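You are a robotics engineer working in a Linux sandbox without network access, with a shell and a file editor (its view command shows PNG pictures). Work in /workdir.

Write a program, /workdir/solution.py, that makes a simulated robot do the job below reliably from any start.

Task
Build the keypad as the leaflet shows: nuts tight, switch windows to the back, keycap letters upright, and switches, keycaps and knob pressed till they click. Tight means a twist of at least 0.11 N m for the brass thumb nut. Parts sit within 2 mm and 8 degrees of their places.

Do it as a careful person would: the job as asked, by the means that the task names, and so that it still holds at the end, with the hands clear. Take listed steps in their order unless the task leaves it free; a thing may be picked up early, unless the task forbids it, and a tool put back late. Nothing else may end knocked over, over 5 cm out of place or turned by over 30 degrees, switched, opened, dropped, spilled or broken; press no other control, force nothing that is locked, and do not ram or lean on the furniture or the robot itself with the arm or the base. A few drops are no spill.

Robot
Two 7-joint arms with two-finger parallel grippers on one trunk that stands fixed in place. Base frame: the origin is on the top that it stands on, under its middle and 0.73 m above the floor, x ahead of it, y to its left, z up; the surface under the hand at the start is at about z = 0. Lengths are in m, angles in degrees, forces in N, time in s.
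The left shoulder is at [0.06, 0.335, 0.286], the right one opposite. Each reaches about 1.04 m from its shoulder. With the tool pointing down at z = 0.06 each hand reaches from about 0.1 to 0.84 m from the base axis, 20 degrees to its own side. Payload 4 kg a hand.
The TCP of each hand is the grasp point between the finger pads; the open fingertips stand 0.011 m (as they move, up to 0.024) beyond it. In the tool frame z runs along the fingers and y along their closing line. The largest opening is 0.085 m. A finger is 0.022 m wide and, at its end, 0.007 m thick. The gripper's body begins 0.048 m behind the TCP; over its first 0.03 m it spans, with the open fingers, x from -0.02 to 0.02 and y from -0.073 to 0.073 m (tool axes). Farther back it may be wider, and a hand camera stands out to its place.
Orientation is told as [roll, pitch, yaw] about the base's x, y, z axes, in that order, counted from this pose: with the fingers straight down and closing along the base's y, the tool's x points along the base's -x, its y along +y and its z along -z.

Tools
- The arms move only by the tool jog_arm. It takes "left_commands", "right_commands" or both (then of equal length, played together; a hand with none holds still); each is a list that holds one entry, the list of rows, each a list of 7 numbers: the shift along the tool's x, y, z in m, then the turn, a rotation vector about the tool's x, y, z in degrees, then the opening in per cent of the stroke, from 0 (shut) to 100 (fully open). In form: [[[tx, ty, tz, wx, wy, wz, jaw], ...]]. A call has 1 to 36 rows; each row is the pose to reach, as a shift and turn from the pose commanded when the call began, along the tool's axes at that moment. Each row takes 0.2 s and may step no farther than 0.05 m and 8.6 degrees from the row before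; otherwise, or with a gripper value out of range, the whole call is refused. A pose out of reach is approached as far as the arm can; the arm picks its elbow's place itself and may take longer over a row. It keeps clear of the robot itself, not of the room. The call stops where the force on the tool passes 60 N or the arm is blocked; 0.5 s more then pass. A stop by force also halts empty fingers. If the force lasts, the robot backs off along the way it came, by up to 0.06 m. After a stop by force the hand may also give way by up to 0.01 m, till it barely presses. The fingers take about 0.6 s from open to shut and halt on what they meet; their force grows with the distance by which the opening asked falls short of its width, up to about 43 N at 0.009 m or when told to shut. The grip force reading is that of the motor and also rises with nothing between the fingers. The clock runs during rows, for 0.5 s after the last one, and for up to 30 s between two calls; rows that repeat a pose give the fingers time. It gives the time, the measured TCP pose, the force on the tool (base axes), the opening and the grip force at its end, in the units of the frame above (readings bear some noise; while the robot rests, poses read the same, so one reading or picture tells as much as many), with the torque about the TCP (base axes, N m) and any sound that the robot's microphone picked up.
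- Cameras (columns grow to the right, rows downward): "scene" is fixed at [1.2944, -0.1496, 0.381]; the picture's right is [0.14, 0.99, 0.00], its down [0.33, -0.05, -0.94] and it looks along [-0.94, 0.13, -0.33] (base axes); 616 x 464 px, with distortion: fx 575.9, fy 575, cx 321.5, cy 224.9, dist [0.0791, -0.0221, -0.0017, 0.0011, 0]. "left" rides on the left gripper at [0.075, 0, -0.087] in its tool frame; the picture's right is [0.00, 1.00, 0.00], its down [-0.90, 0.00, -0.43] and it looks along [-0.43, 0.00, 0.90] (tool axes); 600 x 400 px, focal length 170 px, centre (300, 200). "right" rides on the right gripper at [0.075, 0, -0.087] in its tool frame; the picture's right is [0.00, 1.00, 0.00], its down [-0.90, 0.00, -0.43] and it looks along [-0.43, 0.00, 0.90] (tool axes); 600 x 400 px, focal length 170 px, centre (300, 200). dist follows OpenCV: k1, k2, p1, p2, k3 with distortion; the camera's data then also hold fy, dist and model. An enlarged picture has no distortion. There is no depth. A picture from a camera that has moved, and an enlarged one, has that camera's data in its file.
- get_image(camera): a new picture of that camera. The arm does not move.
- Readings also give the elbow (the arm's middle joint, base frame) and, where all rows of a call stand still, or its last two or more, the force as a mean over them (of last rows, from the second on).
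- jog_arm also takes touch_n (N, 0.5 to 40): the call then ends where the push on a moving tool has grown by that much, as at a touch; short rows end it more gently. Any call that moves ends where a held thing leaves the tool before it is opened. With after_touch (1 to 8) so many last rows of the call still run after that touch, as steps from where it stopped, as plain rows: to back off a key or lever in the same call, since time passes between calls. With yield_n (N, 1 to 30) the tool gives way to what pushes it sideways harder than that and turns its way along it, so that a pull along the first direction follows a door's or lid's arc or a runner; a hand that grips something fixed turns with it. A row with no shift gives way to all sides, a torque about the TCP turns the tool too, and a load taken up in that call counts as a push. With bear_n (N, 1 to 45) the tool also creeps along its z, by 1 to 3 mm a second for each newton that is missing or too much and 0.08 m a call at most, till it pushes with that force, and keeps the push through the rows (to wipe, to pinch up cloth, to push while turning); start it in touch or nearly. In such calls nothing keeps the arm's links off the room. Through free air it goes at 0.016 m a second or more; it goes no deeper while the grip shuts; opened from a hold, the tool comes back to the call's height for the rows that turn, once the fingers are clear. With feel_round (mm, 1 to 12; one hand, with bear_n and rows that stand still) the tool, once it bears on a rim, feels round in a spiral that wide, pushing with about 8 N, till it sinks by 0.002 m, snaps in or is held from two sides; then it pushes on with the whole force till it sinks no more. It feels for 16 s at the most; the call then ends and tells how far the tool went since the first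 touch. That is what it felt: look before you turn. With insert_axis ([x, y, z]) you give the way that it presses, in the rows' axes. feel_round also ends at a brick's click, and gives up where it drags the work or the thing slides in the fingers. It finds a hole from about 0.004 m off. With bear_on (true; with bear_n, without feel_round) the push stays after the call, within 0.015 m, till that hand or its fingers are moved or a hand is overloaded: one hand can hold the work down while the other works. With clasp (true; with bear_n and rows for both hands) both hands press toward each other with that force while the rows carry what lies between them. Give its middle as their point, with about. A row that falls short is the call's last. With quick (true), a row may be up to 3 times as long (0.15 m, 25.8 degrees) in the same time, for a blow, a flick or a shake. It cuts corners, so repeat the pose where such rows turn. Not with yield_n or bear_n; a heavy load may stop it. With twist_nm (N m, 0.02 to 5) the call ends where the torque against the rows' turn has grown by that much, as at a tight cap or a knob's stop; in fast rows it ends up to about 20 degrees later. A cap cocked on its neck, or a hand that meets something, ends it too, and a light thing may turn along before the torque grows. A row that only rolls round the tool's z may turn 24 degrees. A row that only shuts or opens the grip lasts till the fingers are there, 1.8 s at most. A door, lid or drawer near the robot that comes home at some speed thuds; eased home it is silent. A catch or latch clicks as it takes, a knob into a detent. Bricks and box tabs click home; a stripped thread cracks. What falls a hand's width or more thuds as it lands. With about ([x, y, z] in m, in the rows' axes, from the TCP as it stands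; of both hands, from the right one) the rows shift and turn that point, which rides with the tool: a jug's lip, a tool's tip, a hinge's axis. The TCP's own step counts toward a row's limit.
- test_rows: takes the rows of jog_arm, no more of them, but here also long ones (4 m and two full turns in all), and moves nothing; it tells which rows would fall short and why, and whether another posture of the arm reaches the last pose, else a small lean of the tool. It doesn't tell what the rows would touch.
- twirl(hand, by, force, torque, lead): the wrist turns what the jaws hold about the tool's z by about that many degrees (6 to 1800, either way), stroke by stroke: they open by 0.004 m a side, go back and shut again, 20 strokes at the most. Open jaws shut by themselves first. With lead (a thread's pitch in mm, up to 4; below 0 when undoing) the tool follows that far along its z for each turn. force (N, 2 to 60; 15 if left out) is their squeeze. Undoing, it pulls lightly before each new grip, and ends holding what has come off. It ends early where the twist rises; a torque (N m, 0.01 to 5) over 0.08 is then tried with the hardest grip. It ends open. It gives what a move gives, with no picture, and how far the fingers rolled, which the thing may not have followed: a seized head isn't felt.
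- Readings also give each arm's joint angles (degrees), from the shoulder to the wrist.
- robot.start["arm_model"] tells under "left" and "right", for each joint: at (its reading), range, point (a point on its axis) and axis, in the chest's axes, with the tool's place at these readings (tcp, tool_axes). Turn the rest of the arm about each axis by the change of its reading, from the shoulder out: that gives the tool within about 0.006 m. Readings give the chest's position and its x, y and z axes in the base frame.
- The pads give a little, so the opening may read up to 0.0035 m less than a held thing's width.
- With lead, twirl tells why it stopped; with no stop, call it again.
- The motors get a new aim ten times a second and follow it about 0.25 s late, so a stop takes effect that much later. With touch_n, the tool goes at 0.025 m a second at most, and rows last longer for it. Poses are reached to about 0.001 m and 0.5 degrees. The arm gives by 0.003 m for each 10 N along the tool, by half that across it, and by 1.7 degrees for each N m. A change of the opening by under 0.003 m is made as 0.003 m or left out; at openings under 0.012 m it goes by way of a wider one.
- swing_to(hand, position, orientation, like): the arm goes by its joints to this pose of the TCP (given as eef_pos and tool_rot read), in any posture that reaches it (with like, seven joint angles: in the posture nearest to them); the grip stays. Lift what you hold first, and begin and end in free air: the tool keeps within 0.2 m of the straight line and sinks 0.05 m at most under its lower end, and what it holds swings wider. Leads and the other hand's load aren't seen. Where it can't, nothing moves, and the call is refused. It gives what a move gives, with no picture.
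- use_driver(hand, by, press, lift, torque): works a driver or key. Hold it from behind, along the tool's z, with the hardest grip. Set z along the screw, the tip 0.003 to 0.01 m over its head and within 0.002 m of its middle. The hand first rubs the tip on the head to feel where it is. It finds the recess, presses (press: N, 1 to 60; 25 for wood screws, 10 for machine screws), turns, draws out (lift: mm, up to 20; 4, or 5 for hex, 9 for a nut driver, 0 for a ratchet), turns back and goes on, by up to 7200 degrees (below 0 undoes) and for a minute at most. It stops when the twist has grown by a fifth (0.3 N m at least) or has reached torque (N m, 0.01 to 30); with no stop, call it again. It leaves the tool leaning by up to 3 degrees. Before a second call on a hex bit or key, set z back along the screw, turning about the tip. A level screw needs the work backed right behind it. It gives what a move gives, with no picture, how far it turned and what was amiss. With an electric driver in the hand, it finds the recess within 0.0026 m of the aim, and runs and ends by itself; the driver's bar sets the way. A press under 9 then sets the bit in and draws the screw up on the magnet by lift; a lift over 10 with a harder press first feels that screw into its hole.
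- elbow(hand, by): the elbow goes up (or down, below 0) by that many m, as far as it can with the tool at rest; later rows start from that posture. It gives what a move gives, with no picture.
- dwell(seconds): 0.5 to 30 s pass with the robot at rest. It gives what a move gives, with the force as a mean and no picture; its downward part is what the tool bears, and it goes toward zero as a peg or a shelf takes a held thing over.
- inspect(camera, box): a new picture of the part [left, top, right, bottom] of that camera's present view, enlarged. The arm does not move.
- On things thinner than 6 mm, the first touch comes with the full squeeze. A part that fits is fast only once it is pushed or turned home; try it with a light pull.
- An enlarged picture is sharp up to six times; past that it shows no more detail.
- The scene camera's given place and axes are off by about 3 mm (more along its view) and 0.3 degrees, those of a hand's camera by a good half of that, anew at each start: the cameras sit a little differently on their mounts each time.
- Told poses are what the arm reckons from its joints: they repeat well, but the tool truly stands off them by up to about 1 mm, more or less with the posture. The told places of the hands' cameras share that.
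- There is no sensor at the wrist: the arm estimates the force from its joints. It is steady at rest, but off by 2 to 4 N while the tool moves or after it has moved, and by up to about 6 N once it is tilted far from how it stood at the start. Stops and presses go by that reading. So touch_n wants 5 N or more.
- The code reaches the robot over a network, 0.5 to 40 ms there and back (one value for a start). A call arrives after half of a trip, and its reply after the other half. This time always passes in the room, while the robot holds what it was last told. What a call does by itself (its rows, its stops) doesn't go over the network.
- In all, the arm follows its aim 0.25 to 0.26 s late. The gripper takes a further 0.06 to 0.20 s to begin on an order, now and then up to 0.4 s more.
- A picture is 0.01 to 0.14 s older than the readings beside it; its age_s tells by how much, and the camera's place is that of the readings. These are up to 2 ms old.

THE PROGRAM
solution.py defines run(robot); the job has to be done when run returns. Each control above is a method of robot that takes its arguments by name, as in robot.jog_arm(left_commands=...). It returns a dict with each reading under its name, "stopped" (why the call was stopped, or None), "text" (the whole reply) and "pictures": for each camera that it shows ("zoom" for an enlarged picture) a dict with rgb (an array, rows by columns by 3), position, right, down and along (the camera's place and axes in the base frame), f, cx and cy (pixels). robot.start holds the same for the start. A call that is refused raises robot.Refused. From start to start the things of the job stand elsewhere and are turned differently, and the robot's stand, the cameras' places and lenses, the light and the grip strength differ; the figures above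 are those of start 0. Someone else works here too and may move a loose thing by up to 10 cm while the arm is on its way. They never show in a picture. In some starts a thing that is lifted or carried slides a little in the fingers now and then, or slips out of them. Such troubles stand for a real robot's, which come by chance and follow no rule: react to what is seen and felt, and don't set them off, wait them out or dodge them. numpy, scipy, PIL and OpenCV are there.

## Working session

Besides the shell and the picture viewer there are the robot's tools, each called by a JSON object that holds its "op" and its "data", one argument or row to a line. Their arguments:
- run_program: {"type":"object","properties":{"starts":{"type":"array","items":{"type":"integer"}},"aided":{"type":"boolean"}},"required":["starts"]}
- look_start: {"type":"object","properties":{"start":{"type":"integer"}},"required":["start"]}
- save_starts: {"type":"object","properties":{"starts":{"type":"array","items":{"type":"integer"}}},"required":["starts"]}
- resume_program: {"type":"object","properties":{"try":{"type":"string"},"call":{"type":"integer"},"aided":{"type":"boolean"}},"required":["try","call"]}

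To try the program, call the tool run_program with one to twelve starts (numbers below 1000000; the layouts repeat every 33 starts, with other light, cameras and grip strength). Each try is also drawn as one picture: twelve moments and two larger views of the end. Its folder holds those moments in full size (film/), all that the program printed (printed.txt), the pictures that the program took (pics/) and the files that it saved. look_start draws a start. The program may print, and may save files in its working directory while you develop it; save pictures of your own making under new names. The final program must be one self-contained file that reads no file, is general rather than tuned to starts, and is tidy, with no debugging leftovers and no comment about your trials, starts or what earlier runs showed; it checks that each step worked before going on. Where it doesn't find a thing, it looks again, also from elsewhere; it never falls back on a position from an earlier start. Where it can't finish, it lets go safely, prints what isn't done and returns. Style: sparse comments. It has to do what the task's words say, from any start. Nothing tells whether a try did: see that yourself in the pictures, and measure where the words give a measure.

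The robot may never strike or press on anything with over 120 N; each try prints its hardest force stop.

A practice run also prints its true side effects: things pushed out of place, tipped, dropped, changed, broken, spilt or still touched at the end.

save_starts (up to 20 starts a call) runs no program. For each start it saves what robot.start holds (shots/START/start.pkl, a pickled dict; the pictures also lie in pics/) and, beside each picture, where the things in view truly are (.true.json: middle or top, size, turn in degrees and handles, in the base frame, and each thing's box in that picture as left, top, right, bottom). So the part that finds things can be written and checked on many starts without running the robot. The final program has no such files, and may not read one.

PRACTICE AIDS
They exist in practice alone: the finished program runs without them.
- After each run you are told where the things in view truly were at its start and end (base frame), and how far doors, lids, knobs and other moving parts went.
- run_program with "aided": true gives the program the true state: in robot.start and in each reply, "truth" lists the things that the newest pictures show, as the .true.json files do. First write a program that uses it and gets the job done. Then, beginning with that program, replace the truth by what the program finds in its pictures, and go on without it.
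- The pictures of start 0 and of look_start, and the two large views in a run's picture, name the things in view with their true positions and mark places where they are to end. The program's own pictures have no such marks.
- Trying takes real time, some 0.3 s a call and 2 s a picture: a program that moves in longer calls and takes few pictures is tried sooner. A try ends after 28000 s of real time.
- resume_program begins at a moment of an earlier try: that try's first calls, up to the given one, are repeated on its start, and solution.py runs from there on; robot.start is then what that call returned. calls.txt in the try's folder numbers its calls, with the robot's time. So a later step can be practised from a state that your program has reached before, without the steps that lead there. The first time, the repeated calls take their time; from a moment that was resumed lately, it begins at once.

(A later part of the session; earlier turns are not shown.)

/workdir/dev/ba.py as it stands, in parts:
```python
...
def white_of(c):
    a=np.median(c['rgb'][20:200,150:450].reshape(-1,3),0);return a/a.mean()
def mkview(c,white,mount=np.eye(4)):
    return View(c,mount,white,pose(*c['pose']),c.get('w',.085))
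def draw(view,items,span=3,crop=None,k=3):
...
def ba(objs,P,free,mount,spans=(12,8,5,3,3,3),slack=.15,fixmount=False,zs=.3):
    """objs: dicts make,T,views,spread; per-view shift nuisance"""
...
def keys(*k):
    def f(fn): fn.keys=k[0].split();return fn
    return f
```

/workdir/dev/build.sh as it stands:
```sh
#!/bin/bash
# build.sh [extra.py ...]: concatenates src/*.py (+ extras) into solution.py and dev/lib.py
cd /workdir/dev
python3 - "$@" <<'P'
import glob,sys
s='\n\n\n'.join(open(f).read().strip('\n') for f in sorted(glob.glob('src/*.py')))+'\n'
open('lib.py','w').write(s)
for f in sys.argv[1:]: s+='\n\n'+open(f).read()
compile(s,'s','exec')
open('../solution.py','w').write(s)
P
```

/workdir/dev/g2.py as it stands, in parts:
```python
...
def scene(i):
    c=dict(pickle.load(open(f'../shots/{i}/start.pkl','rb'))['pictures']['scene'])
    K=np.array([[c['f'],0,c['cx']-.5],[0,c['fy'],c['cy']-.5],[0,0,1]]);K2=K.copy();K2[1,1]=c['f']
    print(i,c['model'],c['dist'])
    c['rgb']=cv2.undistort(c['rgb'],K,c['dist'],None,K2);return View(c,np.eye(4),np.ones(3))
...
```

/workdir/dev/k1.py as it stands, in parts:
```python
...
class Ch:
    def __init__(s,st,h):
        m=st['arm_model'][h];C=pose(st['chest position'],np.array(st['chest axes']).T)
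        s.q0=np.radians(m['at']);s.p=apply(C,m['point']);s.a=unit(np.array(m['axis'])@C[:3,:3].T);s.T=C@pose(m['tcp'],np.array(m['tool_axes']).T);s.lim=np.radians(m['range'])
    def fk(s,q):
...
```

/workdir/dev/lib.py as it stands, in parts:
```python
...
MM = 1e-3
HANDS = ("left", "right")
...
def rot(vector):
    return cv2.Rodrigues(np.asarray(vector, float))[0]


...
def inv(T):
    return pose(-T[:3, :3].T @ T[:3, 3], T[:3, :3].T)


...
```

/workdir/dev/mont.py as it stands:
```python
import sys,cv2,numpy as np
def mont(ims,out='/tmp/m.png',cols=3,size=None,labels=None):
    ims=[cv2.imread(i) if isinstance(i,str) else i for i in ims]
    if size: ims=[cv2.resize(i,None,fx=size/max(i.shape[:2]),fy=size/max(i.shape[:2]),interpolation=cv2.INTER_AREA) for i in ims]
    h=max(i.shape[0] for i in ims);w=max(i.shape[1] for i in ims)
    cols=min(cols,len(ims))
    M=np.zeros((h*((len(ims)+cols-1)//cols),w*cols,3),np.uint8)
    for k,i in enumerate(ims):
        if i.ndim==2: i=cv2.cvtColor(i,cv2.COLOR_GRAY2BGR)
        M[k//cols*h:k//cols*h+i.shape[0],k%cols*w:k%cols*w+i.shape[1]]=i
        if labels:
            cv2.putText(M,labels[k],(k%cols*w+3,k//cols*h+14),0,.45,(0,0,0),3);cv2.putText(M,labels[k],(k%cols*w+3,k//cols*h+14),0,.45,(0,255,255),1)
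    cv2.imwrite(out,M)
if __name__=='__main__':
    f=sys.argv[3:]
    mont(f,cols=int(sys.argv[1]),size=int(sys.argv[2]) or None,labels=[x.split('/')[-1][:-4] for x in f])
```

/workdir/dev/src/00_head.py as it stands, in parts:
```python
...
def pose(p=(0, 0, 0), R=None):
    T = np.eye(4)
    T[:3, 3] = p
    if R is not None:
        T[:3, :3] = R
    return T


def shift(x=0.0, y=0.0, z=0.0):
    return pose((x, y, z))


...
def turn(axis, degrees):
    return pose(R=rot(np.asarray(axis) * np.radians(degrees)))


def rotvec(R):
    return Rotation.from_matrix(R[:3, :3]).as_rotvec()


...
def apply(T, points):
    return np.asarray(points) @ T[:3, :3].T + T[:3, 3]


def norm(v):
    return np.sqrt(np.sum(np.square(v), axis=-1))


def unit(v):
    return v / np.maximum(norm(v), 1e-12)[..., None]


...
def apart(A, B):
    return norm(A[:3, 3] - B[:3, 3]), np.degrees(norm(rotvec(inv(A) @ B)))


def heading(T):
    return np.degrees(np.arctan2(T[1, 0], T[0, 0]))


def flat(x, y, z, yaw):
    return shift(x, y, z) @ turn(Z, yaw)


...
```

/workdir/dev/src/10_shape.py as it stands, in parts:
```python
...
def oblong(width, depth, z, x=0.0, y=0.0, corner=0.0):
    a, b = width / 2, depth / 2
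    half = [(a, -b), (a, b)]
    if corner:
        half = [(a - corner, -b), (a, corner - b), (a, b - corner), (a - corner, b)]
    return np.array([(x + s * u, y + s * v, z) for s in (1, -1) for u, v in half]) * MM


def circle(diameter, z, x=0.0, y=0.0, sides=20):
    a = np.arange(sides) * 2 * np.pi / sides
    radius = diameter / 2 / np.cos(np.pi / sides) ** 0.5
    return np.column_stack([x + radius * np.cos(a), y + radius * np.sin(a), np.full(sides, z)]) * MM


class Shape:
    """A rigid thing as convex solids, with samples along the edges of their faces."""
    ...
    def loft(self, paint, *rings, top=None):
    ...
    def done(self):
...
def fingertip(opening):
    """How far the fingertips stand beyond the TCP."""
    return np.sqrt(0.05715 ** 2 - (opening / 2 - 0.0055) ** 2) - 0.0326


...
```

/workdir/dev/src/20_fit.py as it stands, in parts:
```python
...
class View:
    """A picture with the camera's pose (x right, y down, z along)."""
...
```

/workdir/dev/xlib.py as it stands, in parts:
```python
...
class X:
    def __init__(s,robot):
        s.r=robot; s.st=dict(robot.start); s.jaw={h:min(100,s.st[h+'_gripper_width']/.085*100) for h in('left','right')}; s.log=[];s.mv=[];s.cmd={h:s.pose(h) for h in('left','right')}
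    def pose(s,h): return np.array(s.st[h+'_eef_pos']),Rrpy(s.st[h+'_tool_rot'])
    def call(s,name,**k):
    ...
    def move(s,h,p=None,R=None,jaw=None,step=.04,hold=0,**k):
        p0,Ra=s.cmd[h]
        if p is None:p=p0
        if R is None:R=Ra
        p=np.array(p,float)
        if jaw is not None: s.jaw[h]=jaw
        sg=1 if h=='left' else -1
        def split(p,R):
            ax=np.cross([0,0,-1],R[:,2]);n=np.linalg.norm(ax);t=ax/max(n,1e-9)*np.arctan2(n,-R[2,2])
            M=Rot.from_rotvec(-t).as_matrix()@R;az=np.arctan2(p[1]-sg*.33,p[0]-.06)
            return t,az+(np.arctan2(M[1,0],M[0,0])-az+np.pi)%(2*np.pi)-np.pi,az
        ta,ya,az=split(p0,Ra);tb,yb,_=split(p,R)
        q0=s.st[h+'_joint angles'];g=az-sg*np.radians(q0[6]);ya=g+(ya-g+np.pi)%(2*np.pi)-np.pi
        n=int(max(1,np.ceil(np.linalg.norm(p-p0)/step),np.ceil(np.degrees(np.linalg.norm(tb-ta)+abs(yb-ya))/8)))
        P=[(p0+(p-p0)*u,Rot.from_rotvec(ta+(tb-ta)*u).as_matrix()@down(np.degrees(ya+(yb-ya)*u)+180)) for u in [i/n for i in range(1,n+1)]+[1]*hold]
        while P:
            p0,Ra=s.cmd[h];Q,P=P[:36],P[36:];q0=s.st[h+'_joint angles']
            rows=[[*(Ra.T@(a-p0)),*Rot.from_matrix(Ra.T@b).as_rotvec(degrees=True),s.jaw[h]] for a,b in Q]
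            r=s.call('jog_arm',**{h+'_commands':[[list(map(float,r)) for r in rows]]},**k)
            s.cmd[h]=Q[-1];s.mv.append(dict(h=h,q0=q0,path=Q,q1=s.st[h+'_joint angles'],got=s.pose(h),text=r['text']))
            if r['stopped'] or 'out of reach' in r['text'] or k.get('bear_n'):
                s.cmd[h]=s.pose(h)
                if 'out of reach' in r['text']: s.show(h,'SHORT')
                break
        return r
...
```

View /tmp/m.png

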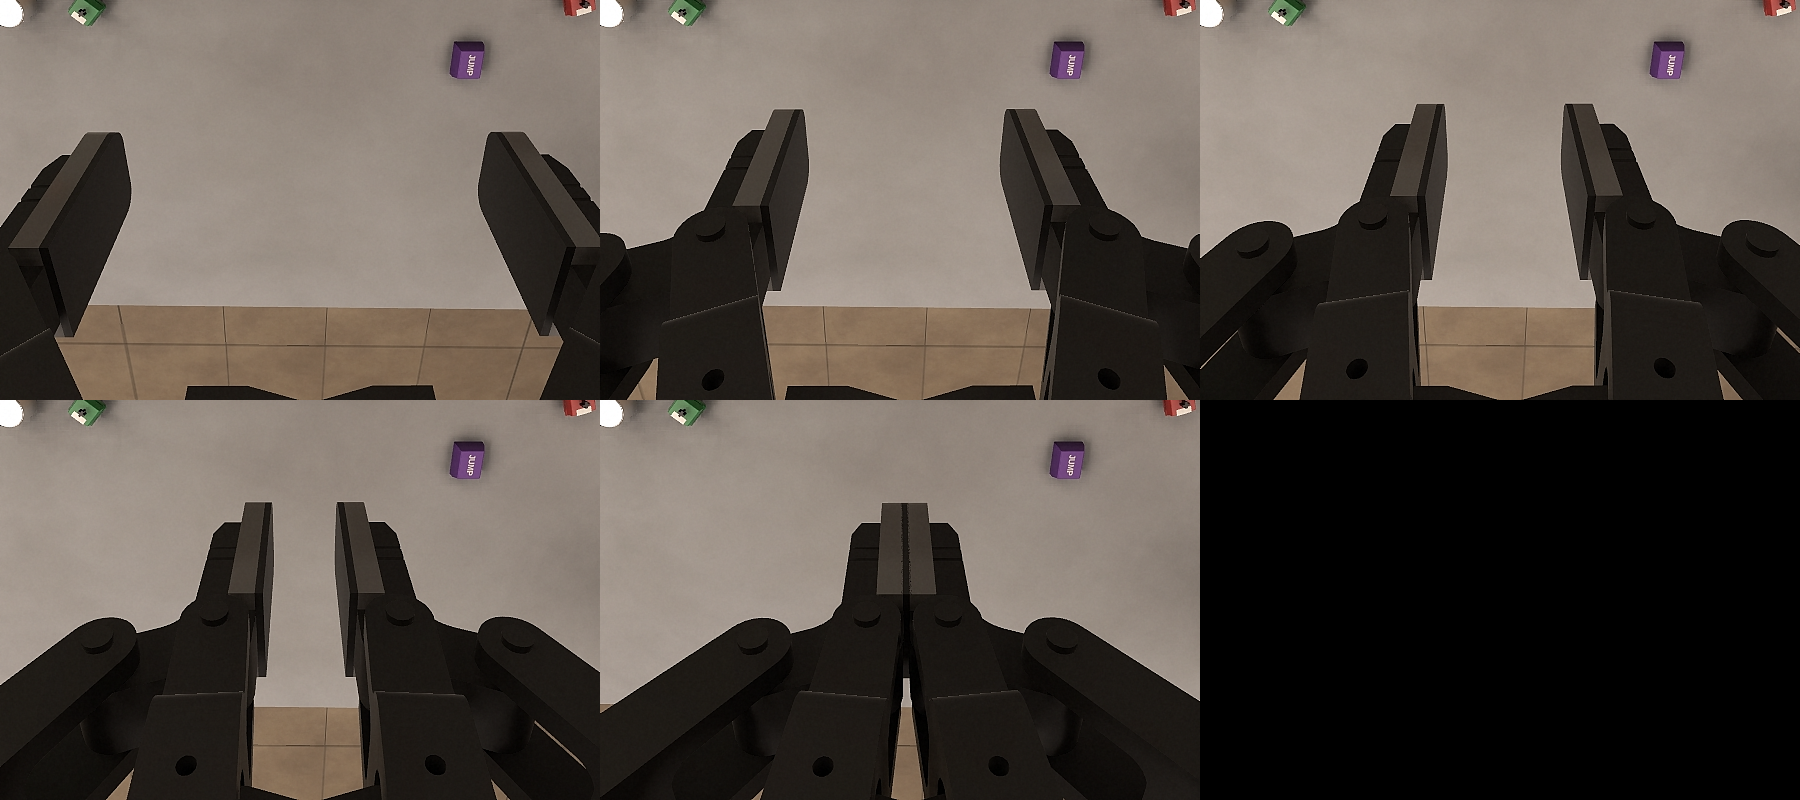

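```bash
cd /workdir/dev; cat > src/05_boxes.py <<'E'
# ---------------------------------------------------------------- clearance

def bulk(x, y, z, radius=0.0):
    """A rounded box from its ranges in mm: a pose whose last row holds half sizes and radius."""
    ranges = np.array([r if np.ndim(r) else (-r, r) for r in (x, y, z)]) * MM
    box = pose(ranges.mean(1))
    box[3] = [*np.ptp(ranges, axis=1) / 2, radius * MM]
    return box


def rod(a, b, radius):
    box = pose((a + b) / 2, rot(swing(Z, unit(b - a))))
    box[3] = [0, 0, norm(b - a) / 2, radius * MM]
    return box


def placed(T, boxes, margin=0.0):
    boxes = np.reshape(boxes, (-1, 4, 4))
    moved = np.broadcast_to(boxes, T.shape[:-2] + boxes.shape).copy()
    moved[..., :3, :] = T[..., None, :3, :3] @ boxes[:, :3]
    moved[..., :3, 3] += T[..., None, :3, 3]
    moved[..., 3, 3] += margin
    return moved


def joined(*sets):
    return np.concatenate([np.reshape(boxes, (-1, 4, 4)) for boxes in sets])


def box_corners(box):
    return apply(box, np.array(list(itertools.product((-1, 1), repeat=3))) * (box[3, :3] + box[3, 3]))


def lowest(boxes):
    return (boxes[..., 2, 3] - np.sum(np.abs(boxes[..., 2, :3]) * boxes[..., 3, :3], -1) - boxes[..., 3, 3]).min(-1)


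def clearance(first, second, enough=0.01):
    """The least gap between two sets of rounded boxes, told up to enough."""
    first, second = joined(first), joined(second)
    local = np.einsum("jki,njk->nji", second[:, :3, :3], first[:, None, :3, 3] - second[:, :3, 3])
    outside = local - np.clip(local, -second[:, 3, :3], second[:, 3, :3])
    i, j = np.nonzero(norm(outside) - (norm(first[:, 3, :3]) + first[:, 3, 3])[:, None] - second[:, 3, 3] < enough)
    if not len(i):
        return enough
    A, B = first[i], second[j]
    a, b = A[:, :3, :3].transpose(0, 2, 1), B[:, :3, :3].transpose(0, 2, 1)
    axes = np.concatenate([a, b, np.cross(a[:, :, None], b[:, None]).reshape(-1, 9, 3), outside[i, j, None] @ b], 1)
    axes = unit(axes + 1e-9)
    gaps = np.abs(axes @ (A - B)[:, :3, 3:]) - sum(np.abs(axes @ C[:, :3, :3]) @ C[:, 3, :3, None] for C in (A, B))
    return min(enough, (gaps.max((1, 2)) - A[:, 3, 3] - B[:, 3, 3]).min())
E
cat > src/15_parts.py <<'E'
# ---------------------------------------------------------------- the kit (mm)

KEYS = {"green": (-17.05, -9.525), "yellow": (2, -9.525), "blue": (21.05, -9.525), "red": (2, 9.525),
        "purple": (53, -9.525)}
STUDS = [(-78, 8), (78, 8)]
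ENCODER = (-46, 0)
BASE_TOP = 14


def base_shape():
    shape = Shape(3.1)
    shape.box("dark", 180, 56, 2, BASE_TOP)
    shape.step = 1.3 * MM
    for stud in STUDS:
        shape.loft("light", *[circle(d, z, *stud, 12) for d, z in ((5, BASE_TOP), (5, 29.3), (2.6, 31))])
    return shape.done()


def board_shape():
    shape = Shape(3.1)
    shape.box("green", 176, 52, 0, 1.6)
    for hole in STUDS + list(KEYS.values()):
        shape.opening("green", circle(5.1, 1.6, *hole, 12))
    shape.box("metal", 11.8, 11.8, 1.6, 7.6, *ENCODER)
    shape.loft("metal", *[circle(d, z, *ENCODER, 12) for d, z in ((6, 7.6), (6, 19), (4, 20))])
    return shape.done()


def plate_shape():
    shape = Shape(3.1)
    shape.box("shade", 176, 52, 0, 5, top="light")
    for hole in [ENCODER, *KEYS.values()]:
        shape.opening("light", oblong(14.1, 14.1, 5, *hole))
    for hole in STUDS:
        shape.opening("light", circle(5, 5, *hole, 12))
    return shape.done()


def nut_shape():
    shape = Shape(1.3)
    shape.loft("brass", circle(16.2, 0), circle(16.2, 12))
    shape.opening("light", circle(5.5, 12, sides=16))
    shape.opening("light", circle(5.5, 0, sides=16), -Z)
    return shape.done()


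def switch_shape(colour):
    shape = Shape(1.3)
    shape.loft(colour, circle(1, 0, sides=6), circle(3.8, 1.6, sides=6), circle(3.8, 3, sides=6))
    shape.loft(colour, oblong(11.5, 11.5, 3), oblong(13.9, 13.9, 4.6), oblong(13.9, 13.9, 7.8))
    shape.box(colour, 15.6, 15.6, 7.8, 8.6)
    shape.loft(colour, oblong(14.3, 14.3, 8.6), oblong(12.7, 12.7, 14))
    shape.box("light", 8.1, 3.75, 11.5, 14.3, 0, 5)
    shape.box("dark", 4.04, 1.26, 14, 18.1)
    shape.box("dark", 1.26, 4.04, 14, 18.1)
    return shape.done()


def cap_shape(colour):
    shape, wider = Shape(1.3), 4.76 * (colour == "purple")
    shape.loft(colour, *[oblong(d + wider, d, z, corner=0.45) for d, z in ((17.45, 0), (17.45, 4.2), (14.2, 10.3))])
    return shape.done()


def knob_shape():
    shape = Shape(1.3)
    shape.loft("metal", *[circle(d, z, sides=24) for d, z in ((20.9, 0), (20.5, 15.2), (19.7, 16))])
    return shape.done()
E
cat > src/30_arm.py <<'E'
# ---------------------------------------------------------------- the arms

DOWN = pose(R=np.diag([-1.0, 1.0, -1.0]))
STROKE = 0.085
UPPER_ARM, FOREARM, WRIST = 0.4208, 0.3143, 0.3095
CAMERA = shift(0.0757, 0, -0.087) @ turn(Y, -25.5) @ turn(Z, 90)


def spin(axis, radians):
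    """Batched rotations about coordinate axis 1 (y) or 2 (z)."""
    K = np.cross(np.eye(3), np.eye(3)[axis])
    radians = np.asarray(radians)[..., None, None]
    return np.eye(3) + np.sin(radians) * K + (1 - np.cos(radians)) * K @ K


def hand_bulk(opening, closed=None):
    """The hand's boxes in the tool frame, over the fingers' way from one opening to another."""
    closed = opening if closed is None else closed
    tip, near, far = fingertip(closed) / MM, closed / 2 / MM, opening / 2 / MM
    fingers = [bulk(x, (side * near, side * (far + out)), (tip - high, tip - low))
               for side in (1, -1) for x, out, low, high in ((11, 7, 0, 38), (7.5, 13.5, 6.5, 40), (20, 30, 40, 75))]
    return joined(fingers, [bulk(20, 73, (-95, -48), 3), bulk((66, 98), 13, (-116, -82), 4),
                            bulk((-54, 66), 15, (-119, -81), 3), bulk((38, 82), 45, (-170, -133), 5),
                            bulk(0, 0, (-310, -125), 52)])


class Arm:
    def __init__(self, robot, name, readings):
        self.robot, self.name, self.readings = robot, name, readings
        self.side = 1 if name == "left" else -1
        model = robot.start["arm_model"][name]
        chest = pose(readings["chest position"], np.transpose(readings["chest axes"]))
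        points, axes = apply(chest, model["point"]), unit(np.array(model["axis"]) @ chest[:3, :3].T)
        self.first, self.limits = np.array(model["at"]), np.array(model["range"])
        self.first_tool = chest @ pose(model["tcp"], Rotation.from_matrix(np.transpose(model["tool_axes"])).as_matrix())
        self.lines = np.stack([np.c_[points, np.ones(7)], np.c_[axes, np.zeros(7)]], 2)
        self.twists = np.zeros((7, 4, 4))
        self.twists[:, :3, :3] = np.cross(np.eye(3), axes[:, None])
        self.twists[:, :3, 3] = np.cross(points, axes)
        self.shoulder = np.r_[points[0, :2], points[1, 2]]
        self.column = rod(self.shoulder * [1, 1, -0.2], self.shoulder, 60)
        self.links = rod(points[1], points[3], 72), rod(points[3], points[5], 62)
        self.mount, self.white = np.eye(4), np.ones(3)
        self.asked = STROKE
        self.load = self.hold = None

    @property
    def tool(self):
        R = Rotation.from_euler("xyz", self.read("tool_rot"), degrees=True).as_matrix()
        return pose(self.read("eef_pos"), R) @ DOWN

    @property
    def joints(self):
        return self.read("joint angles")

    @property
    def opening(self):
        return float(self.read("gripper_width"))

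    def read(self, what):
        return np.array(self.readings[f"{self.name}_{what}"], float)

    def frames(self, joints):
        """How each link has moved since the start; the last entry is the tool's pose."""
        a = np.radians(joints - self.first)[..., None, None]
        steps = np.eye(4) + np.sin(a) * self.twists + (1 - np.cos(a)) * (self.twists @ self.twists)
        frames = list(itertools.accumulate(np.moveaxis(steps, -3, 0), np.matmul))
        return np.array(frames + [frames[-1] @ self.first_tool])

    def follow(self, joints, T):
        """The joints after the least motion that brings the tool to a pose nearby."""
        for _ in range(30):
            frames = self.frames(joints)
            error = np.r_[T[:3, 3] - frames[7, :3, 3], rotvec(T @ inv(frames[7]))]
            if norm(error) < 1e-4:
                return joints
            points, axes = np.moveaxis((frames[:7] @ self.lines)[:, :3], 2, 0)
            J = np.c_[np.cross(axes, frames[7, :3, 3] - points), axes].T
            step = np.degrees(J.T @ np.linalg.solve(J @ J.T + 1e-5 * np.eye(6), error))
            joints = joints + step * min(1, 8 / np.abs(step).max())
        return np.full(7, np.nan)

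    def leeway(self, joints):
        return np.nan_to_num(np.minimum(joints - self.limits[:, 0], self.limits[:, 1] - joints), nan=-99)

    def postures(self, T):
        """Rough joint angles for tool poses, one set for each swivel of the elbow and bend of the wrist."""
        swivel = np.radians([0, 20, -20, 40, -40] * 2)
        bend = np.repeat([1, -1], 5)
        T = T[..., None, :, :]
        span = T[..., :3, 3] - WRIST * T[..., :3, 2] - self.shoulder
        with np.errstate(invalid="ignore"):
            q4 = np.arccos((norm(span) ** 2 - UPPER_ARM ** 2 - FOREARM ** 2) / (2 * UPPER_ARM * FOREARM))
        upper = (spin(2, np.arctan2(span[..., 1], span[..., 0])) @ spin(1, np.arccos(unit(span)[..., 2]))
                 @ spin(2, swivel) @ spin(1, -np.arctan2(FOREARM * np.sin(q4), UPPER_ARM + FOREARM * np.cos(q4))))
        wrist = np.swapaxes(upper @ spin(1, q4), -1, -2) @ T[..., :3, :3] @ spin(2, np.pi)

        def angles(R, sign):
            return (np.arctan2(sign * R[..., 1, 2], sign * R[..., 0, 2]), sign * np.arccos(np.clip(R[..., 2, 2], -1, 1)),
                    np.arctan2(sign * R[..., 2, 1], -sign * R[..., 2, 0]))

        joints = np.stack(np.broadcast_arrays(*angles(upper, 1), q4, *angles(wrist, bend)), -1)
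        return np.degrees(joints) * [-self.side, 1, self.side, 1, self.side, 1, self.side]

    def reach(self, *poses):
        """The cost of passing through some poses in one posture (inf: it can't), and the joints at the first."""
        joints = np.array([self.postures(T) for T in poses])
        leeway = self.leeway(joints)
        cost = (np.sum(np.maximum(1 - leeway / [40, 25, 40, 22, 40, 25, 50], 0) ** 2, -1) * 4
                + (joints[..., 2] / 50) ** 2 + (joints[..., 4] / 100) ** 2).max(0)
        cost[(leeway.min((0, -1)) < 4) | ~(np.ptp(joints, axis=0)[..., :6].max(-1) < 50)] = np.inf
        cost[~(np.ptp(joints[..., 6], axis=0) < 150)] = np.inf
        best = cost.argmin(-1)
        return cost.min(-1), np.take_along_axis(joints[0], best[..., None, None], -2)[..., 0, :]

    def bulk(self, joints, hand=None):
        frames = self.frames(joints)
        if hand is None:
            hand = joined(hand_bulk(self.opening), placed(self.hold, self.load.bulk) if self.load else [])
        return joined(placed(frames[2], self.links[0]), placed(frames[4], self.links[1]), placed(frames[7], hand))

    def call(self, control, **arguments):
        reply = getattr(self.robot, control)(**arguments)
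        self.readings.update(reply)
        return reply

    def jog(self, steps, **options):
        rows = [[*step[:3, 3], *np.degrees(rotvec(step)), 100 * self.asked / STROKE] for step in steps]
        return self.call("jog_arm", **{f"{self.name}_commands": [np.array(rows).tolist()]}, **options)

    def move(self, T, pace=0.02, **options):
        """A straight move; pace is the length of a row."""
        way = inv(self.tool) @ T
        rows = int(np.clip(np.ceil(max(norm(way[:3, 3]) / pace, np.degrees(norm(rotvec(way))) / 6)), 1, 36))
        return self.jog([pose(way[:3, 3] * u, rot(rotvec(way) * u)) for u in np.arange(1, rows + 1) / rows], **options)

    def settle(self, T, tolerance=0.35 * MM):
        for _ in range(4):
            off, turned = apart(self.tool, T)
            if off < tolerance and turned < 0.5:
                break
            self.move(T, 0.01)

    def grip(self, opening):
        self.asked = min(opening, STROKE)
        return self.jog([np.eye(4)] * 2)

    def swing(self, joints, T=None):
        T = self.frames(joints)[7] if T is None else T
        angles = Rotation.from_matrix((T @ DOWN)[:3, :3]).as_euler("xyz", degrees=True)
        return self.call("swing_to", hand=self.name, position=T[:3, 3].tolist(), orientation=angles.tolist(),
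                         like=joints.tolist())

    def picture(self, zoom=1, centre=(300, 200)):
        half = np.array([300, 200]) / zoom
        centre = np.clip(np.round(centre), half, (600, 400) - half)
        reply = self.robot.inspect(camera=self.name, box=np.r_[centre - half, centre + half].tolist())
        return View(reply["pictures"]["zoom"], self.mount, self.white, self.tool, self.opening)

    def look(self, point, zoom=6):
        seen = apply(inv(self.tool @ CAMERA), point)
        return self.picture(zoom, (300, 200) + 170 * seen[:2] / max(seen[2], MM))
E
cat > /tmp/x.py <<'E'
import pickle,time
class Rec:
    def __init__(s,r): s.r=r;s.start=r.start;s.pics=[]
    def __getattr__(s,n):
        f=getattr(s.r,n)
        if n!='inspect': return f
        def g(**k):
            r=f(**k);s.last=r['pictures']['zoom'];return r
        return g
def run(robot):
    np.set_printoptions(precision=1,suppress=True,linewidth=200)
    rd=dict(robot.start);rb=Rec(robot);A={h:Arm(rb,h,rd) for h in HANDS};log=[]
    def shot(a,tag,p=None,z=6):
        a.look(p,z) if p is not None else a.picture(z)
        log.append(dict(rb.last,tag=tag,hand=a.name,pose=(a.tool[:3,3],a.tool[:3,:3]),w=a.opening))
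    def go(a,T):
        c,q=a.reach(T);q1=a.follow(q,T);t=rd['clock'];q0=a.joints;w=time.time()
        if not np.isfinite(c): print('unreach');return False
        try: r=a.swing(q1,T)
        except robot.Refused as e: print('REF',e,q1);return False
        print(a.name[0],'dt %.1f %.1f'%(rd['clock']-t,time.time()-w),'maxdq %.0f'%abs(q1-q0).max(),'rough %.1f'%abs(q-q1).max(),q1,a.joints-q1,(a.tool-T)[:3,3]/MM,'%.2f'%apart(a.tool,T)[1],'model',(a.frames(a.joints)[7]-a.tool)[:3,3]/MM,r['stopped'] or '')
        return True
    for a in A.values():
        go(a,flat(.36,a.side*.28,.36,180)@DOWN)
        print([l for l in rd['text'].split('\n') if not l.startswith(('left','right','chest','clock'))])
        for w in (.085,.05,.02,.085):
            a.grip(w)
            shot(a,'fingers',apply(a.tool,[0,0,fingertip(w)-.016]),3 if w>.06 else 5)
        shot(a,'full',None,1)
        go(a,flat(.4,a.side*.28,.55,180)@DOWN@turn(Y,85));shot(a,'up',None,1)
        go(a,flat(.36,a.side*.28,.36,180)@DOWN)
    P=[t for t in robot.start['truth'] if t['name']=='switch plate'][0];c=np.array(P['centre'])
    for a,o in ((A['left'],A['right']),(A['right'],A['left'])):
        go(o,flat(.15,o.side*.6,.4,180+o.side*70)@DOWN)
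        az=np.degrees(np.arctan2(*(c-a.shoulder)[1::-1]))+180
        for yaw,ty,tx in ((-140,0,0),(-70,0,0),(0,0,0),(0,25,0),(0,-15,0),(0,10,30),(0,10,-30),(70,0,0),(70,40,0),(140,0,0),(140,30,0)):
            if go(a,flat(c[0],c[1],.085,az+yaw)@DOWN@turn(Y,ty)@turn(X,tx)): shot(a,'plate',c,2.5)
    pickle.dump((log,P),open('log.pkl','wb'))
E
bash build.sh /tmp/x.py
```

```text
(no output)
```

{"op": "run_program", "data": {
  "starts": [15],
  "aided": true
}}

```text
start 15: the program ran to its end; ended at 194 s after 70 calls; force stops 0; side effects: none; picture: runs/010_start15/film.png
truly, at the start (base frame, m): keypad base middle [0.289, -0.106, 0.016], turned 0.0 degrees; keypad circuit board middle [0.125, 0.167, 0.01], turned 131.0 degrees; switch plate middle [0.337, 0.091, 0.019], turned -89.0 degrees; brass thumb nut middle [0.16, 0.195, 0.006], turned 66.0 degrees; brass thumb nut middle [0.089, -0.123, 0.006], turned 95.0 degrees; yellow key switch middle [0.353, -0.445, 0.009], turned -147.0 degrees; red key switch middle [0.254, -0.218, 0.009], turned 171.0 degrees; green key switch middle [0.328, -0.36, 0.009], turned 82.0 degrees; blue key switch middle [0.403, 0.014, 0.009], turned -126.0 degrees; purple key switch middle [0.324, -0.301, 0.009], turned -169.0 degrees; yellow keycap middle [0.076, -0.25, 0.005], turned 24.0 degrees; red keycap middle [0.345, -0.186, 0.005], turned 71.0 degrees; green keycap middle [0.135, -0.091, 0.005], turned -111.0 degrees; blue keycap middle [0.189, -0.359, 0.019], turned 49.0 degrees; volume knob middle [0.357, 0.231, 0.008], turned 3.0 degrees; keypad leaflet middle [0.547, -0.222, 0.133], turned -94.0 degrees
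truly, at the end (base frame, m): keypad base middle [0.289, -0.106, 0.016], turned 0.0 degrees; keypad circuit board middle [0.125, 0.167, 0.01], turned 131.0 degrees; switch plate middle [0.337, 0.091, 0.019], turned -89.0 degrees; brass thumb nut middle [0.16, 0.195, 0.006], turned 66.0 degrees; brass thumb nut middle [0.089, -0.123, 0.006], turned 95.0 degrees; yellow key switch middle [0.353, -0.445, 0.009], turned -147.0 degrees; red key switch middle [0.254, -0.218, 0.009], turned 171.0 degrees; blue key switch middle [0.403, 0.014, 0.009], turned -126.0 degrees; purple key switch middle [0.324, -0.301, 0.009], turned -169.0 degrees; yellow keycap middle [0.076, -0.25, 0.005], turned 24.0 degrees; red keycap middle [0.345, -0.186, 0.005], turned 71.0 degrees; green keycap middle [0.135, -0.091, 0.005], turned -111.0 degrees; blue keycap middle [0.189, -0.359, 0.019], turned 49.0 degrees; volume knob middle [0.357, 0.231, 0.008], turned 3.0 degrees; board rest middle [0.295, 0.103, 0.008], turned -89.0 degrees; keypad leaflet middle [0.547, -0.222, 0.133], turned -94.0 degrees
6  27.6  -0.  119.5   0.   32.9 -69.8] [ 0.6  0.1  1.  -0.1 -1.2  0.1  1.4] [ 0.  -0.4 -0.4] 0.30 model [0.  0.1 0.1] 
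l dt 4.0 1.9 maxdq 67 rough 0.9 [  95.4   40.2   31.6  125.6   40.3   31.5 -135.3] [ 1.1  0.4  1.7  0.1 -1.7 -1.   1.7] [ 0.2  0.1 -0.5] 0.13 model [-0.2 -0.7  0. ] 
l dt 3.2 1.6 maxdq 56 rough 0.2 [  40.6   27.6   -0.   119.5    0.    32.9 -139.8] [ 1.7 -0.   2.3  0.  -2.   0.1  2.1] [ 0.2 -0.3 -0.1] 0.22 model [-0.3  0.3  0. ] 
l dt 2.5 1.1 maxdq 34 rough 0.8 [  69.7   45.7   28.1   96.6   -2.8   66.6 -142.4] [-0.   0.   0.2 -0.2 -0.2  0.2  0.5] [0.4 0.  0.4] 0.17 model [ 0.5 -0.1  0.2] 
l dt 9.1 4.1 maxdq 165 rough 7.7 [ 31.7  14.2 124.6  94.7 -11.7  93.4  23.1] [-0.8  0.4 -0.3 -0.  -0.2  0.1  0.5] [-0.2  0.1  0.2] 0.10 model [-0.1 -0.  -0.1] 
r dt 8.9 4.3 maxdq 164 rough 0.2 [  56.5   40.3   -0.    92.2    0.    47.6 -139.9] [ 1.  -0.1  1.5  0.1 -1.3 -0.2  1.1] [-0.7  0.4  0.2] 0.11 model [ 0.5  0.1 -0.3] 
r dt 4.2 1.9 maxdq 69 rough 0.2 [ 56.5  40.3  -0.   92.2   0.   47.5 -69.9] [-0.   0.2  0.  -0.3 -0.1  0.3  0.2] [ 0.6  0.5 -0.2] 0.15 model [-0.6  0.1 -0.7] 
r dt 4.3 2.0 maxdq 70 rough 0.2 [56.5 40.3 -0.  92.2  0.  47.5  0.2] [ 0.   0.  -0.3  0.   0.6 -0.  -0.7] [-0.1 -0.2 -0.1] 0.31 model [-0.2  0.4 -0.2] 
r dt 3.0 1.3 maxdq 44 rough 0.4 [ 56.3  32.1  -0.2 119.5   0.1   3.4   0.1] [ 0.1  0.1  0.1 -0.2  1.1  0.1 -1.2] [0.4 0.5 0.1] 0.14 model [ 0.4  0.2 -0.2] 
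r dt 4.2 1.8 maxdq 68 rough 0.1 [56.5 49.8  0.  73.6  0.  71.6  0.1] [-0.1  0.2 -0.6 -0.1  0.6 -0.  -0.6] [-0.2  0.3 -0.5] 0.23 model [-0.7  0.3 -0.7] 
r dt 3.5 1.6 maxdq 54 rough 0.2 [ 37.8  42.8   0.   98.5 -43.6  49.2  53.8] [ 0.2  0.1  0.2 -0.3  0.1  0.3 -0.2] [-0.2  0.1  0.2] 0.23 model [0.3 0.5 0.1] 
r dt 6.1 2.9 maxdq 107 rough 0.2 [ 75.2  42.8   0.   98.4  43.6  49.1 -53.5] [ 0.6  0.1  1.1 -0.2 -1.  -0.3  1.2] [0.2 0.3 0.4] 0.27 model [ 0.3 -0.3 -0.8] 
r dt 6.9 3.1 maxdq 122 rough 0.2 [56.5 40.3 -0.  92.2  0.  47.6 70.2] [-0.8  0.1 -1.6 -0.1  1.6 -0.1 -1.5] [0.  0.5 0. ] 0.23 model [-0.6  0.4 -0.5] 
r dt 3.2 1.4 maxdq 49 rough 0.8 [ 16.2  49.  -27.  100.1 -32.   40.1 117.5] [-0.6  0.4 -1.1 -0.2  1.3 -0.1 -0.9] [-0.1 -0.1  0.2] 0.16 model [-0.6  0.4 -0.2] 
r dt 2.6 1.2 maxdq 41 rough 0.2 [ 56.5  40.3  -0.   92.2   0.   47.6 140.2] [ 0.5 -0.2  1.1  0.1 -1.3 -0.1  1.1] [ 0.3 -0.1  1. ] 0.23 model [-0.1 -0.1 -0.1] 
r dt 2.7 1.2 maxdq 38 rough 0.7 [ 37.7  60.4 -23.1  60.9   2.3  85.6 142. ] [ 0.5 -0.   1.  -0.2 -0.7  0.2  0.4] [-0.1  0.1  0.1] 0.24 model [-0.   0.1 -0.1]
```

```bash
cd /workdir; head -12 runs/010_start15/printed.txt | cut -c1-260; cp runs/010_start15/log.pkl dev/geo5.pkl; cd dev; python3 - <<'E'
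from ba import *
L,P=pickle.load(open('geo5.pkl','rb'))
mont([c['rgb'][...,::-1] for c in L if c['tag'] in('full','up')]+[L[0]['rgb'][...,::-1],L[1]['rgb'][...,::-1]])
E
```

```text
l dt 7.2 3.7 maxdq 147 rough 9.8 [103.6  12.8 112.4  99.4 -11.8  85.7  10.3] [-2.6  1.8 -0.4  0.1 -1.6  0.5  2.2] [-0.4 -0.1 -0.6] 0.22 model [ 0.   0.3 -0.1] 
[]
l dt 15.8 7.5 maxdq 274 rough 6.6 [ -72.7   39.8 -161.9  134.9  -83.9  -93.9   83.3] [-1.  -0.3 -0.2  0.1 -0.2  0.8 -0.2] [ 0.   0.2 -0.4] 0.21 model [-0.5 -0.5 -0.6] 
l dt 16.5 8.4 maxdq 275 rough 9.8 [103.6  12.8 112.4  99.4 -11.8  85.7  10.3] [-2.6  2.   0.2  0.2 -2.2  0.5  3. ] [ 0.  -0.2 -0.4] 0.36 model [ 0. -0.  0.] 
r dt 7.4 3.6 maxdq 154 rough 10.0 [-70.9  11.8 -92.8  96.3  11.8  84.4 -23.2] [-0.6 -1.1  0.9  0.1 -1.3 -0.4  1.6] [ 0.   0.  -0.5] 0.36 model [-0.2  0.7 -0.2] 
[]
r dt 9.8 4.4 maxdq 178 rough 6.6 [ -72.6   39.8 -162.   134.9  -84.   -94.1   83.3] [-1.5 -0.  -0.1  0.2  0.2  1.6  0.1] [ 0.5  0.1 -0.2] 0.29 model [ 0.   0.2 -0.4] 
r dt 10.0 4.4 maxdq 177 rough 10.0 [-70.9  11.8 -92.8  96.3  11.8  84.4 -23.2] [-1.7 -1.3  0.1  0.2 -1.4 -0.6  2.1] [-0.2  0.2 -0.1] 0.35 model [ 0.2 -0.  -0.1] 
r dt 10.2 5.2 maxdq 217 rough 7.7 [ 31.6  14.2 124.7  94.7 -11.7  93.4  23.1] [-2.1  0.6 -1.6 -0.1 -0.4  0.3  0.8] [ 0.5 -0.6 -0.2] 0.37 model [ 0.2  0.2 -0.3] 
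l dt 7.2 3.8 maxdq 127 rough 0.2 [ 40.6  27.6  -0.  119.5   0.   32.9 140.2] [ 0.5 -0.   0.5  0.1 -0.  -0.2 -0.3] [-0.2  0.4  0. ] 0.29 model [ 0.4 -0.1 -0.3] 
l dt 4.3 2.1 maxdq 70 rough 0.2 [ 40.6  27.6  -0.  119.4   0.   32.9  70.2] [-0.6  0.2 -0.9 -0.   0.9 -0.  -1. ] [ 0.1  0.1 -0.2] 0.13 model [-0.4 -0.2 -0.6] 
l dt 4.2 1.9 maxdq 69 rough 0.2 [ 40.6  27.6  -0.  119.5   0.   32.9   0.2] [-0.3  0.1 -0.3 -0.1 -0.1  0.1 -0. ] [-0.1 -0.2 -0.2] 0.24 model [-0.5 -0.3 -0. ] 
```

View /tmp/m.png

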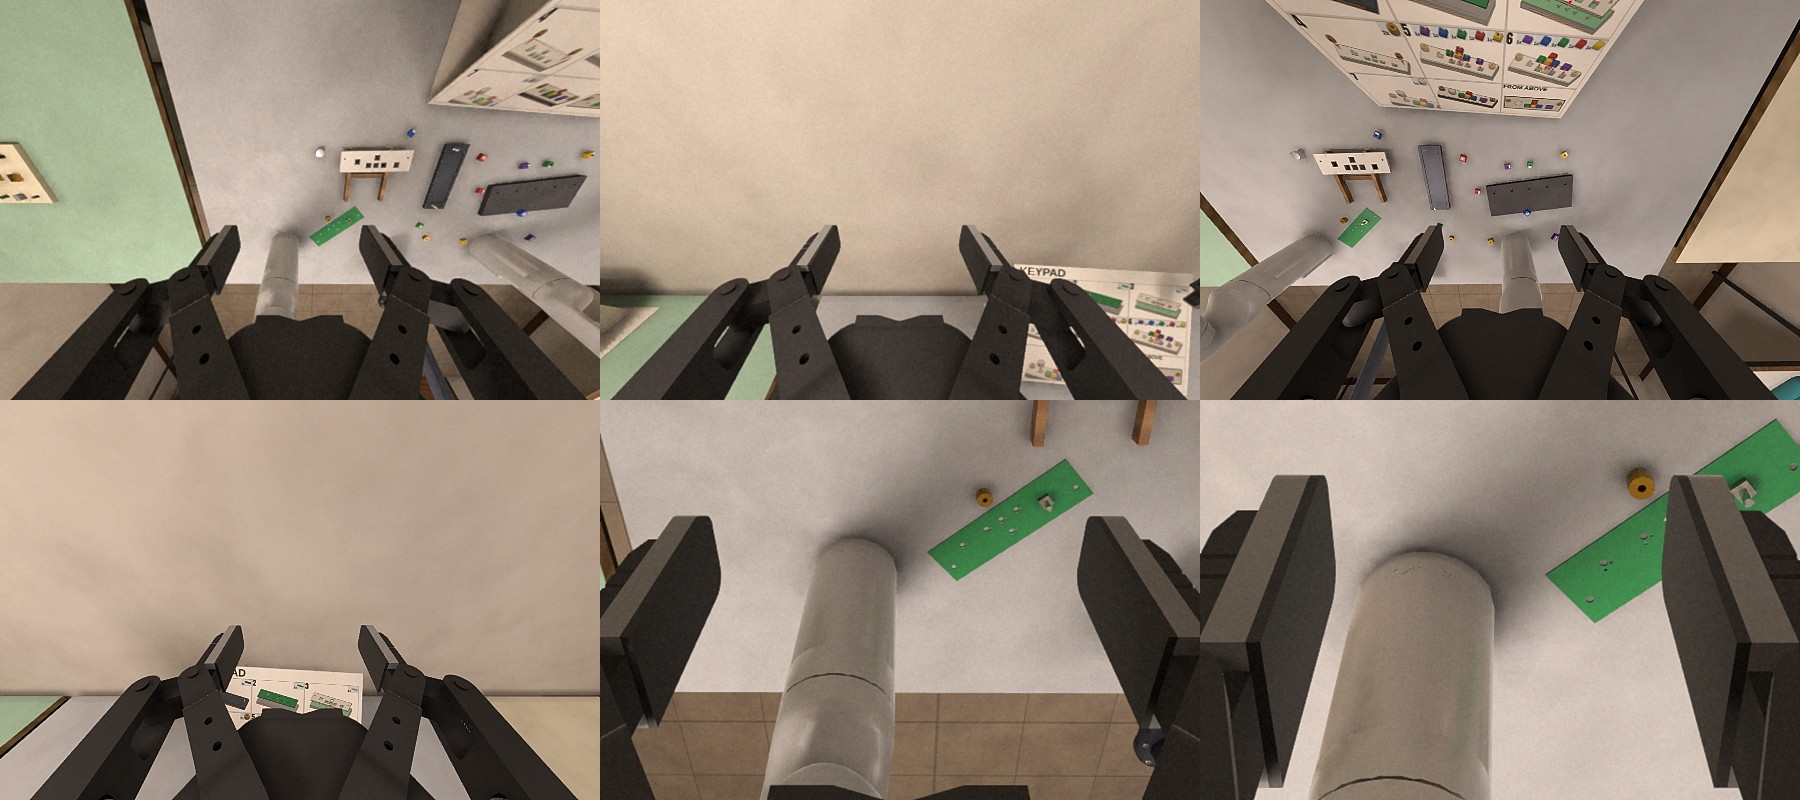

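```bash
cd /workdir/dev; cat > g5.py <<'E'
from ba import *
L,t=pickle.load(open('geo5.pkl','rb'))
@keys('')
def plate(P): return plate_shape()
def fing(w):
  @keys('px pr dz dy th dy2 dz2')
  def f(P):
    s=Shape(.5);tip=fingertip(w)/MM+P['dz']+P['dz2']*(w-.05)/.035;r=P['pr'];a=np.radians(np.linspace(0,90,5))
    arc=[(P['px']-r+r*np.cos(u),tip-r+r*np.sin(u)) for u in a]
    prof=[(P['px'],tip-37.3)]+arc+[(-x,z) for x,z in arc[::-1]]+[(-P['px'],tip-37.3)]
    y0=w/2/MM+P['dy']+P['dy2']*(w-.05)/.035
    for ys in ((y0+P['th'],y0),(-y0,-y0-P['th'])): s.loft('dark',*[np.array([(x,y,z) for x,z in prof])*MM for y in ys])
    key=round(w,4)
    if key not in K or len(K[key])!=len(s.samples): K[key]=[(e[0][0]<0 and e[0][2]>(tip-35)*MM) or e[0][2]>(tip-10)*MM for e in s.samples]
    s.samples=[e for e,k in zip(s.samples,K[key]) if k]
    return s.done()
  return f
K={};ims=[]
for h in HANDS:
    W=white_of([c for c in L if c['hand']==h and c['tag']=='full'][0])
    o=dict(make=plate,T=flat(*t['centre'][:2],.016,t['yaw']),views=[mkview(c,W) for c in L if c['tag']=='plate' and c['hand']==h],spread=[9,9,3,.2,.2,9])
    m=ba([o],{},[],np.eye(4),spans=(20,12,8,5,3,3),slack=.3);print(h,o['T'][:3,3]/MM,heading(o['T']),t['centre']);print(np.array([v.d/MM for v in o['views']]).T)
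    P=dict(px=11,pr=4.6,dz=0,dy=-.7,th=7.6,dy2=0,dz2=0);objs=[]
    for c in L:
        if c['tag']=='fingers' and c['hand']==h:
            v=View(c,m,W);objs.append(dict(make=fing(c['w']),T=pose(*c['pose']),views=[v],spread=[.5,.5,.001,.001,.001,.001]))
    ba(objs,P,list(P),m,spans=(10,8,5,3,3,3),slack=.02,fixmount=True)
    for o in objs: print((inv(o['T0'])@o['T'])[:3,3]/MM,o['views'][0].res)
    ims+=[draw(o['views'][0],[(o['s'],o['T'])],k=1) for o in objs[:3]]
mont(ims)
E
python3 g5.py
```

```text
mount [0.59 0.94 2.33] [-0.07  0.04 -0.06] +- [0.19 0.18 0.28] [0.04 0.05 0.09]

left [336.58  90.68  16.08] -88.94913296854867 [0.337, 0.091, 0.019]
[[ 0.09 -0.04  0.06 -0.02  0.07  0.01 -0.12  0.08  0.04 -0.16]
 [ 0.11 -0.07 -0.02  0.04 -0.02  0.13 -0.07 -0.13  0.1  -0.06]
 [ 0.06 -0.18 -0.06 -0.12  0.16  0.13  0.08  0.04 -0.04 -0.08]]
mount [0.59 0.94 2.33] [-0.07  0.04 -0.06] +- [0. 0. 0.] [0. 0. 0.]
px=10.78(0.06) pr=4.32(0.19) dz=0.29(0.34) dy=-0.07(0.08) th=6.68(0.05) dy2=-0.11(0.06) dz2=-0.87(0.11)
[ 0.51  0.14 -0.  ] (np.float64(0.08268077981795738), np.float64(1.0))
[-0.14  0.13 -0.  ] (np.float64(0.12334130751661525), np.float64(0.9407407407407408))
[-0.6   0.16  0.  ] (np.float64(0.11256436607481903), np.float64(0.9925925925925926))
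[ 0.54  0.13 -0.  ] (np.float64(0.07595318922540814), np.float64(1.0))
mount [-0.78  1.   -2.29] [-0.    0.03  0.13] +- [0.18 0.17 0.27] [0.04 0.05 0.09]

right [336.76  90.89  16.07] -88.8909098875444 [0.337, 0.091, 0.019]
[[-0.01  0.22 -0.07  0.17 -0.02 -0.1  -0.14  0.15 -0.14  0.01 -0.08]
 [ 0.01 -0.02 -0.13 -0.16  0.03  0.08  0.06  0.08 -0.07 -0.    0.12]
 [ 0.19  0.03 -0.26 -0.09 -0.    0.15 -0.04 -0.18 -0.1   0.23  0.08]]
mount [-0.78  1.   -2.29] [-0.    0.03  0.13] +- [0. 0. 0.] [0. 0. 0.]
px=10.78(0.06) pr=4.29(0.20) dz=0.39(0.34) dy=-0.17(0.08) th=6.72(0.05) dy2=-0.13(0.06) dz2=-0.90(0.12)
[ 0.54 -0.07  0.  ] (np.float64(0.08577277838953984), np.float64(0.9962962962962963))
[-0.16  0.2   0.  ] (np.float64(0.11420573085511809), np.float64(1.0))
[-0.68  0.2   0.  ] (np.float64(0.08116055262961633), np.float64(1.0))
[0.62 0.09 0.  ] (np.float64(0.08059619154674286), np.float64(0.9888888888888889))
```

```bash
cd /workdir/dev; cat >> g5.py <<'E'
for h,m in (('left',pose(np.array([0.59,0.94,2.33])*MM,rot(np.radians([-0.07,0.04,-0.06])))),('right',pose(np.array([-0.78,1,-2.29])*MM,rot(np.radians([0,0.03,0.13]))))):
    for c in L:
        if c['tag']=='fingers' and c['hand']==h:
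            P=dict(px=10.78,pr=4.3,dz=0,dy=-.1,th=6.7,dy2=0,dz2=0);print(c['w'],end=' ')
            ba([dict(make=fing(c['w']),T=pose(*c['pose']),views=[View(c,m,W)],spread=[.001]*6)],P,['dz','dy','px','th'],m,spans=(8,5,3,3,3),slack=.001,fixmount=True)
E
python3 g5.py | tail -16 | paste - - | sed 's/mount.*\t//'
```

```text
0.0851 dz=0.02(0.09) dy=0.16(0.03) px=10.86(0.06) th=6.62(0.11)
0.0506 dz=0.65(0.08) dy=-0.10(0.02) px=10.48(0.05) th=6.69(0.06)
0.0205 dz=-0.14(0.20) dy=-0.20(0.02) px=10.87(0.12) th=6.59(0.06)
0.0848 dz=0.12(0.09) dy=0.16(0.03) px=10.86(0.06) th=6.65(0.11)
0.0851 dz=0.16(0.07) dy=0.02(0.03) px=10.83(0.05) th=6.73(0.08)
0.0506 dz=0.16(0.08) dy=-0.02(0.02) px=10.81(0.05) th=6.70(0.06)
0.0205 dz=-0.06(0.22) dy=-0.33(0.02) px=10.83(0.14) th=7.02(0.06)
0.0851 dz=0.36(0.08) dy=0.05(0.03) px=10.83(0.06) th=6.74(0.10)
```

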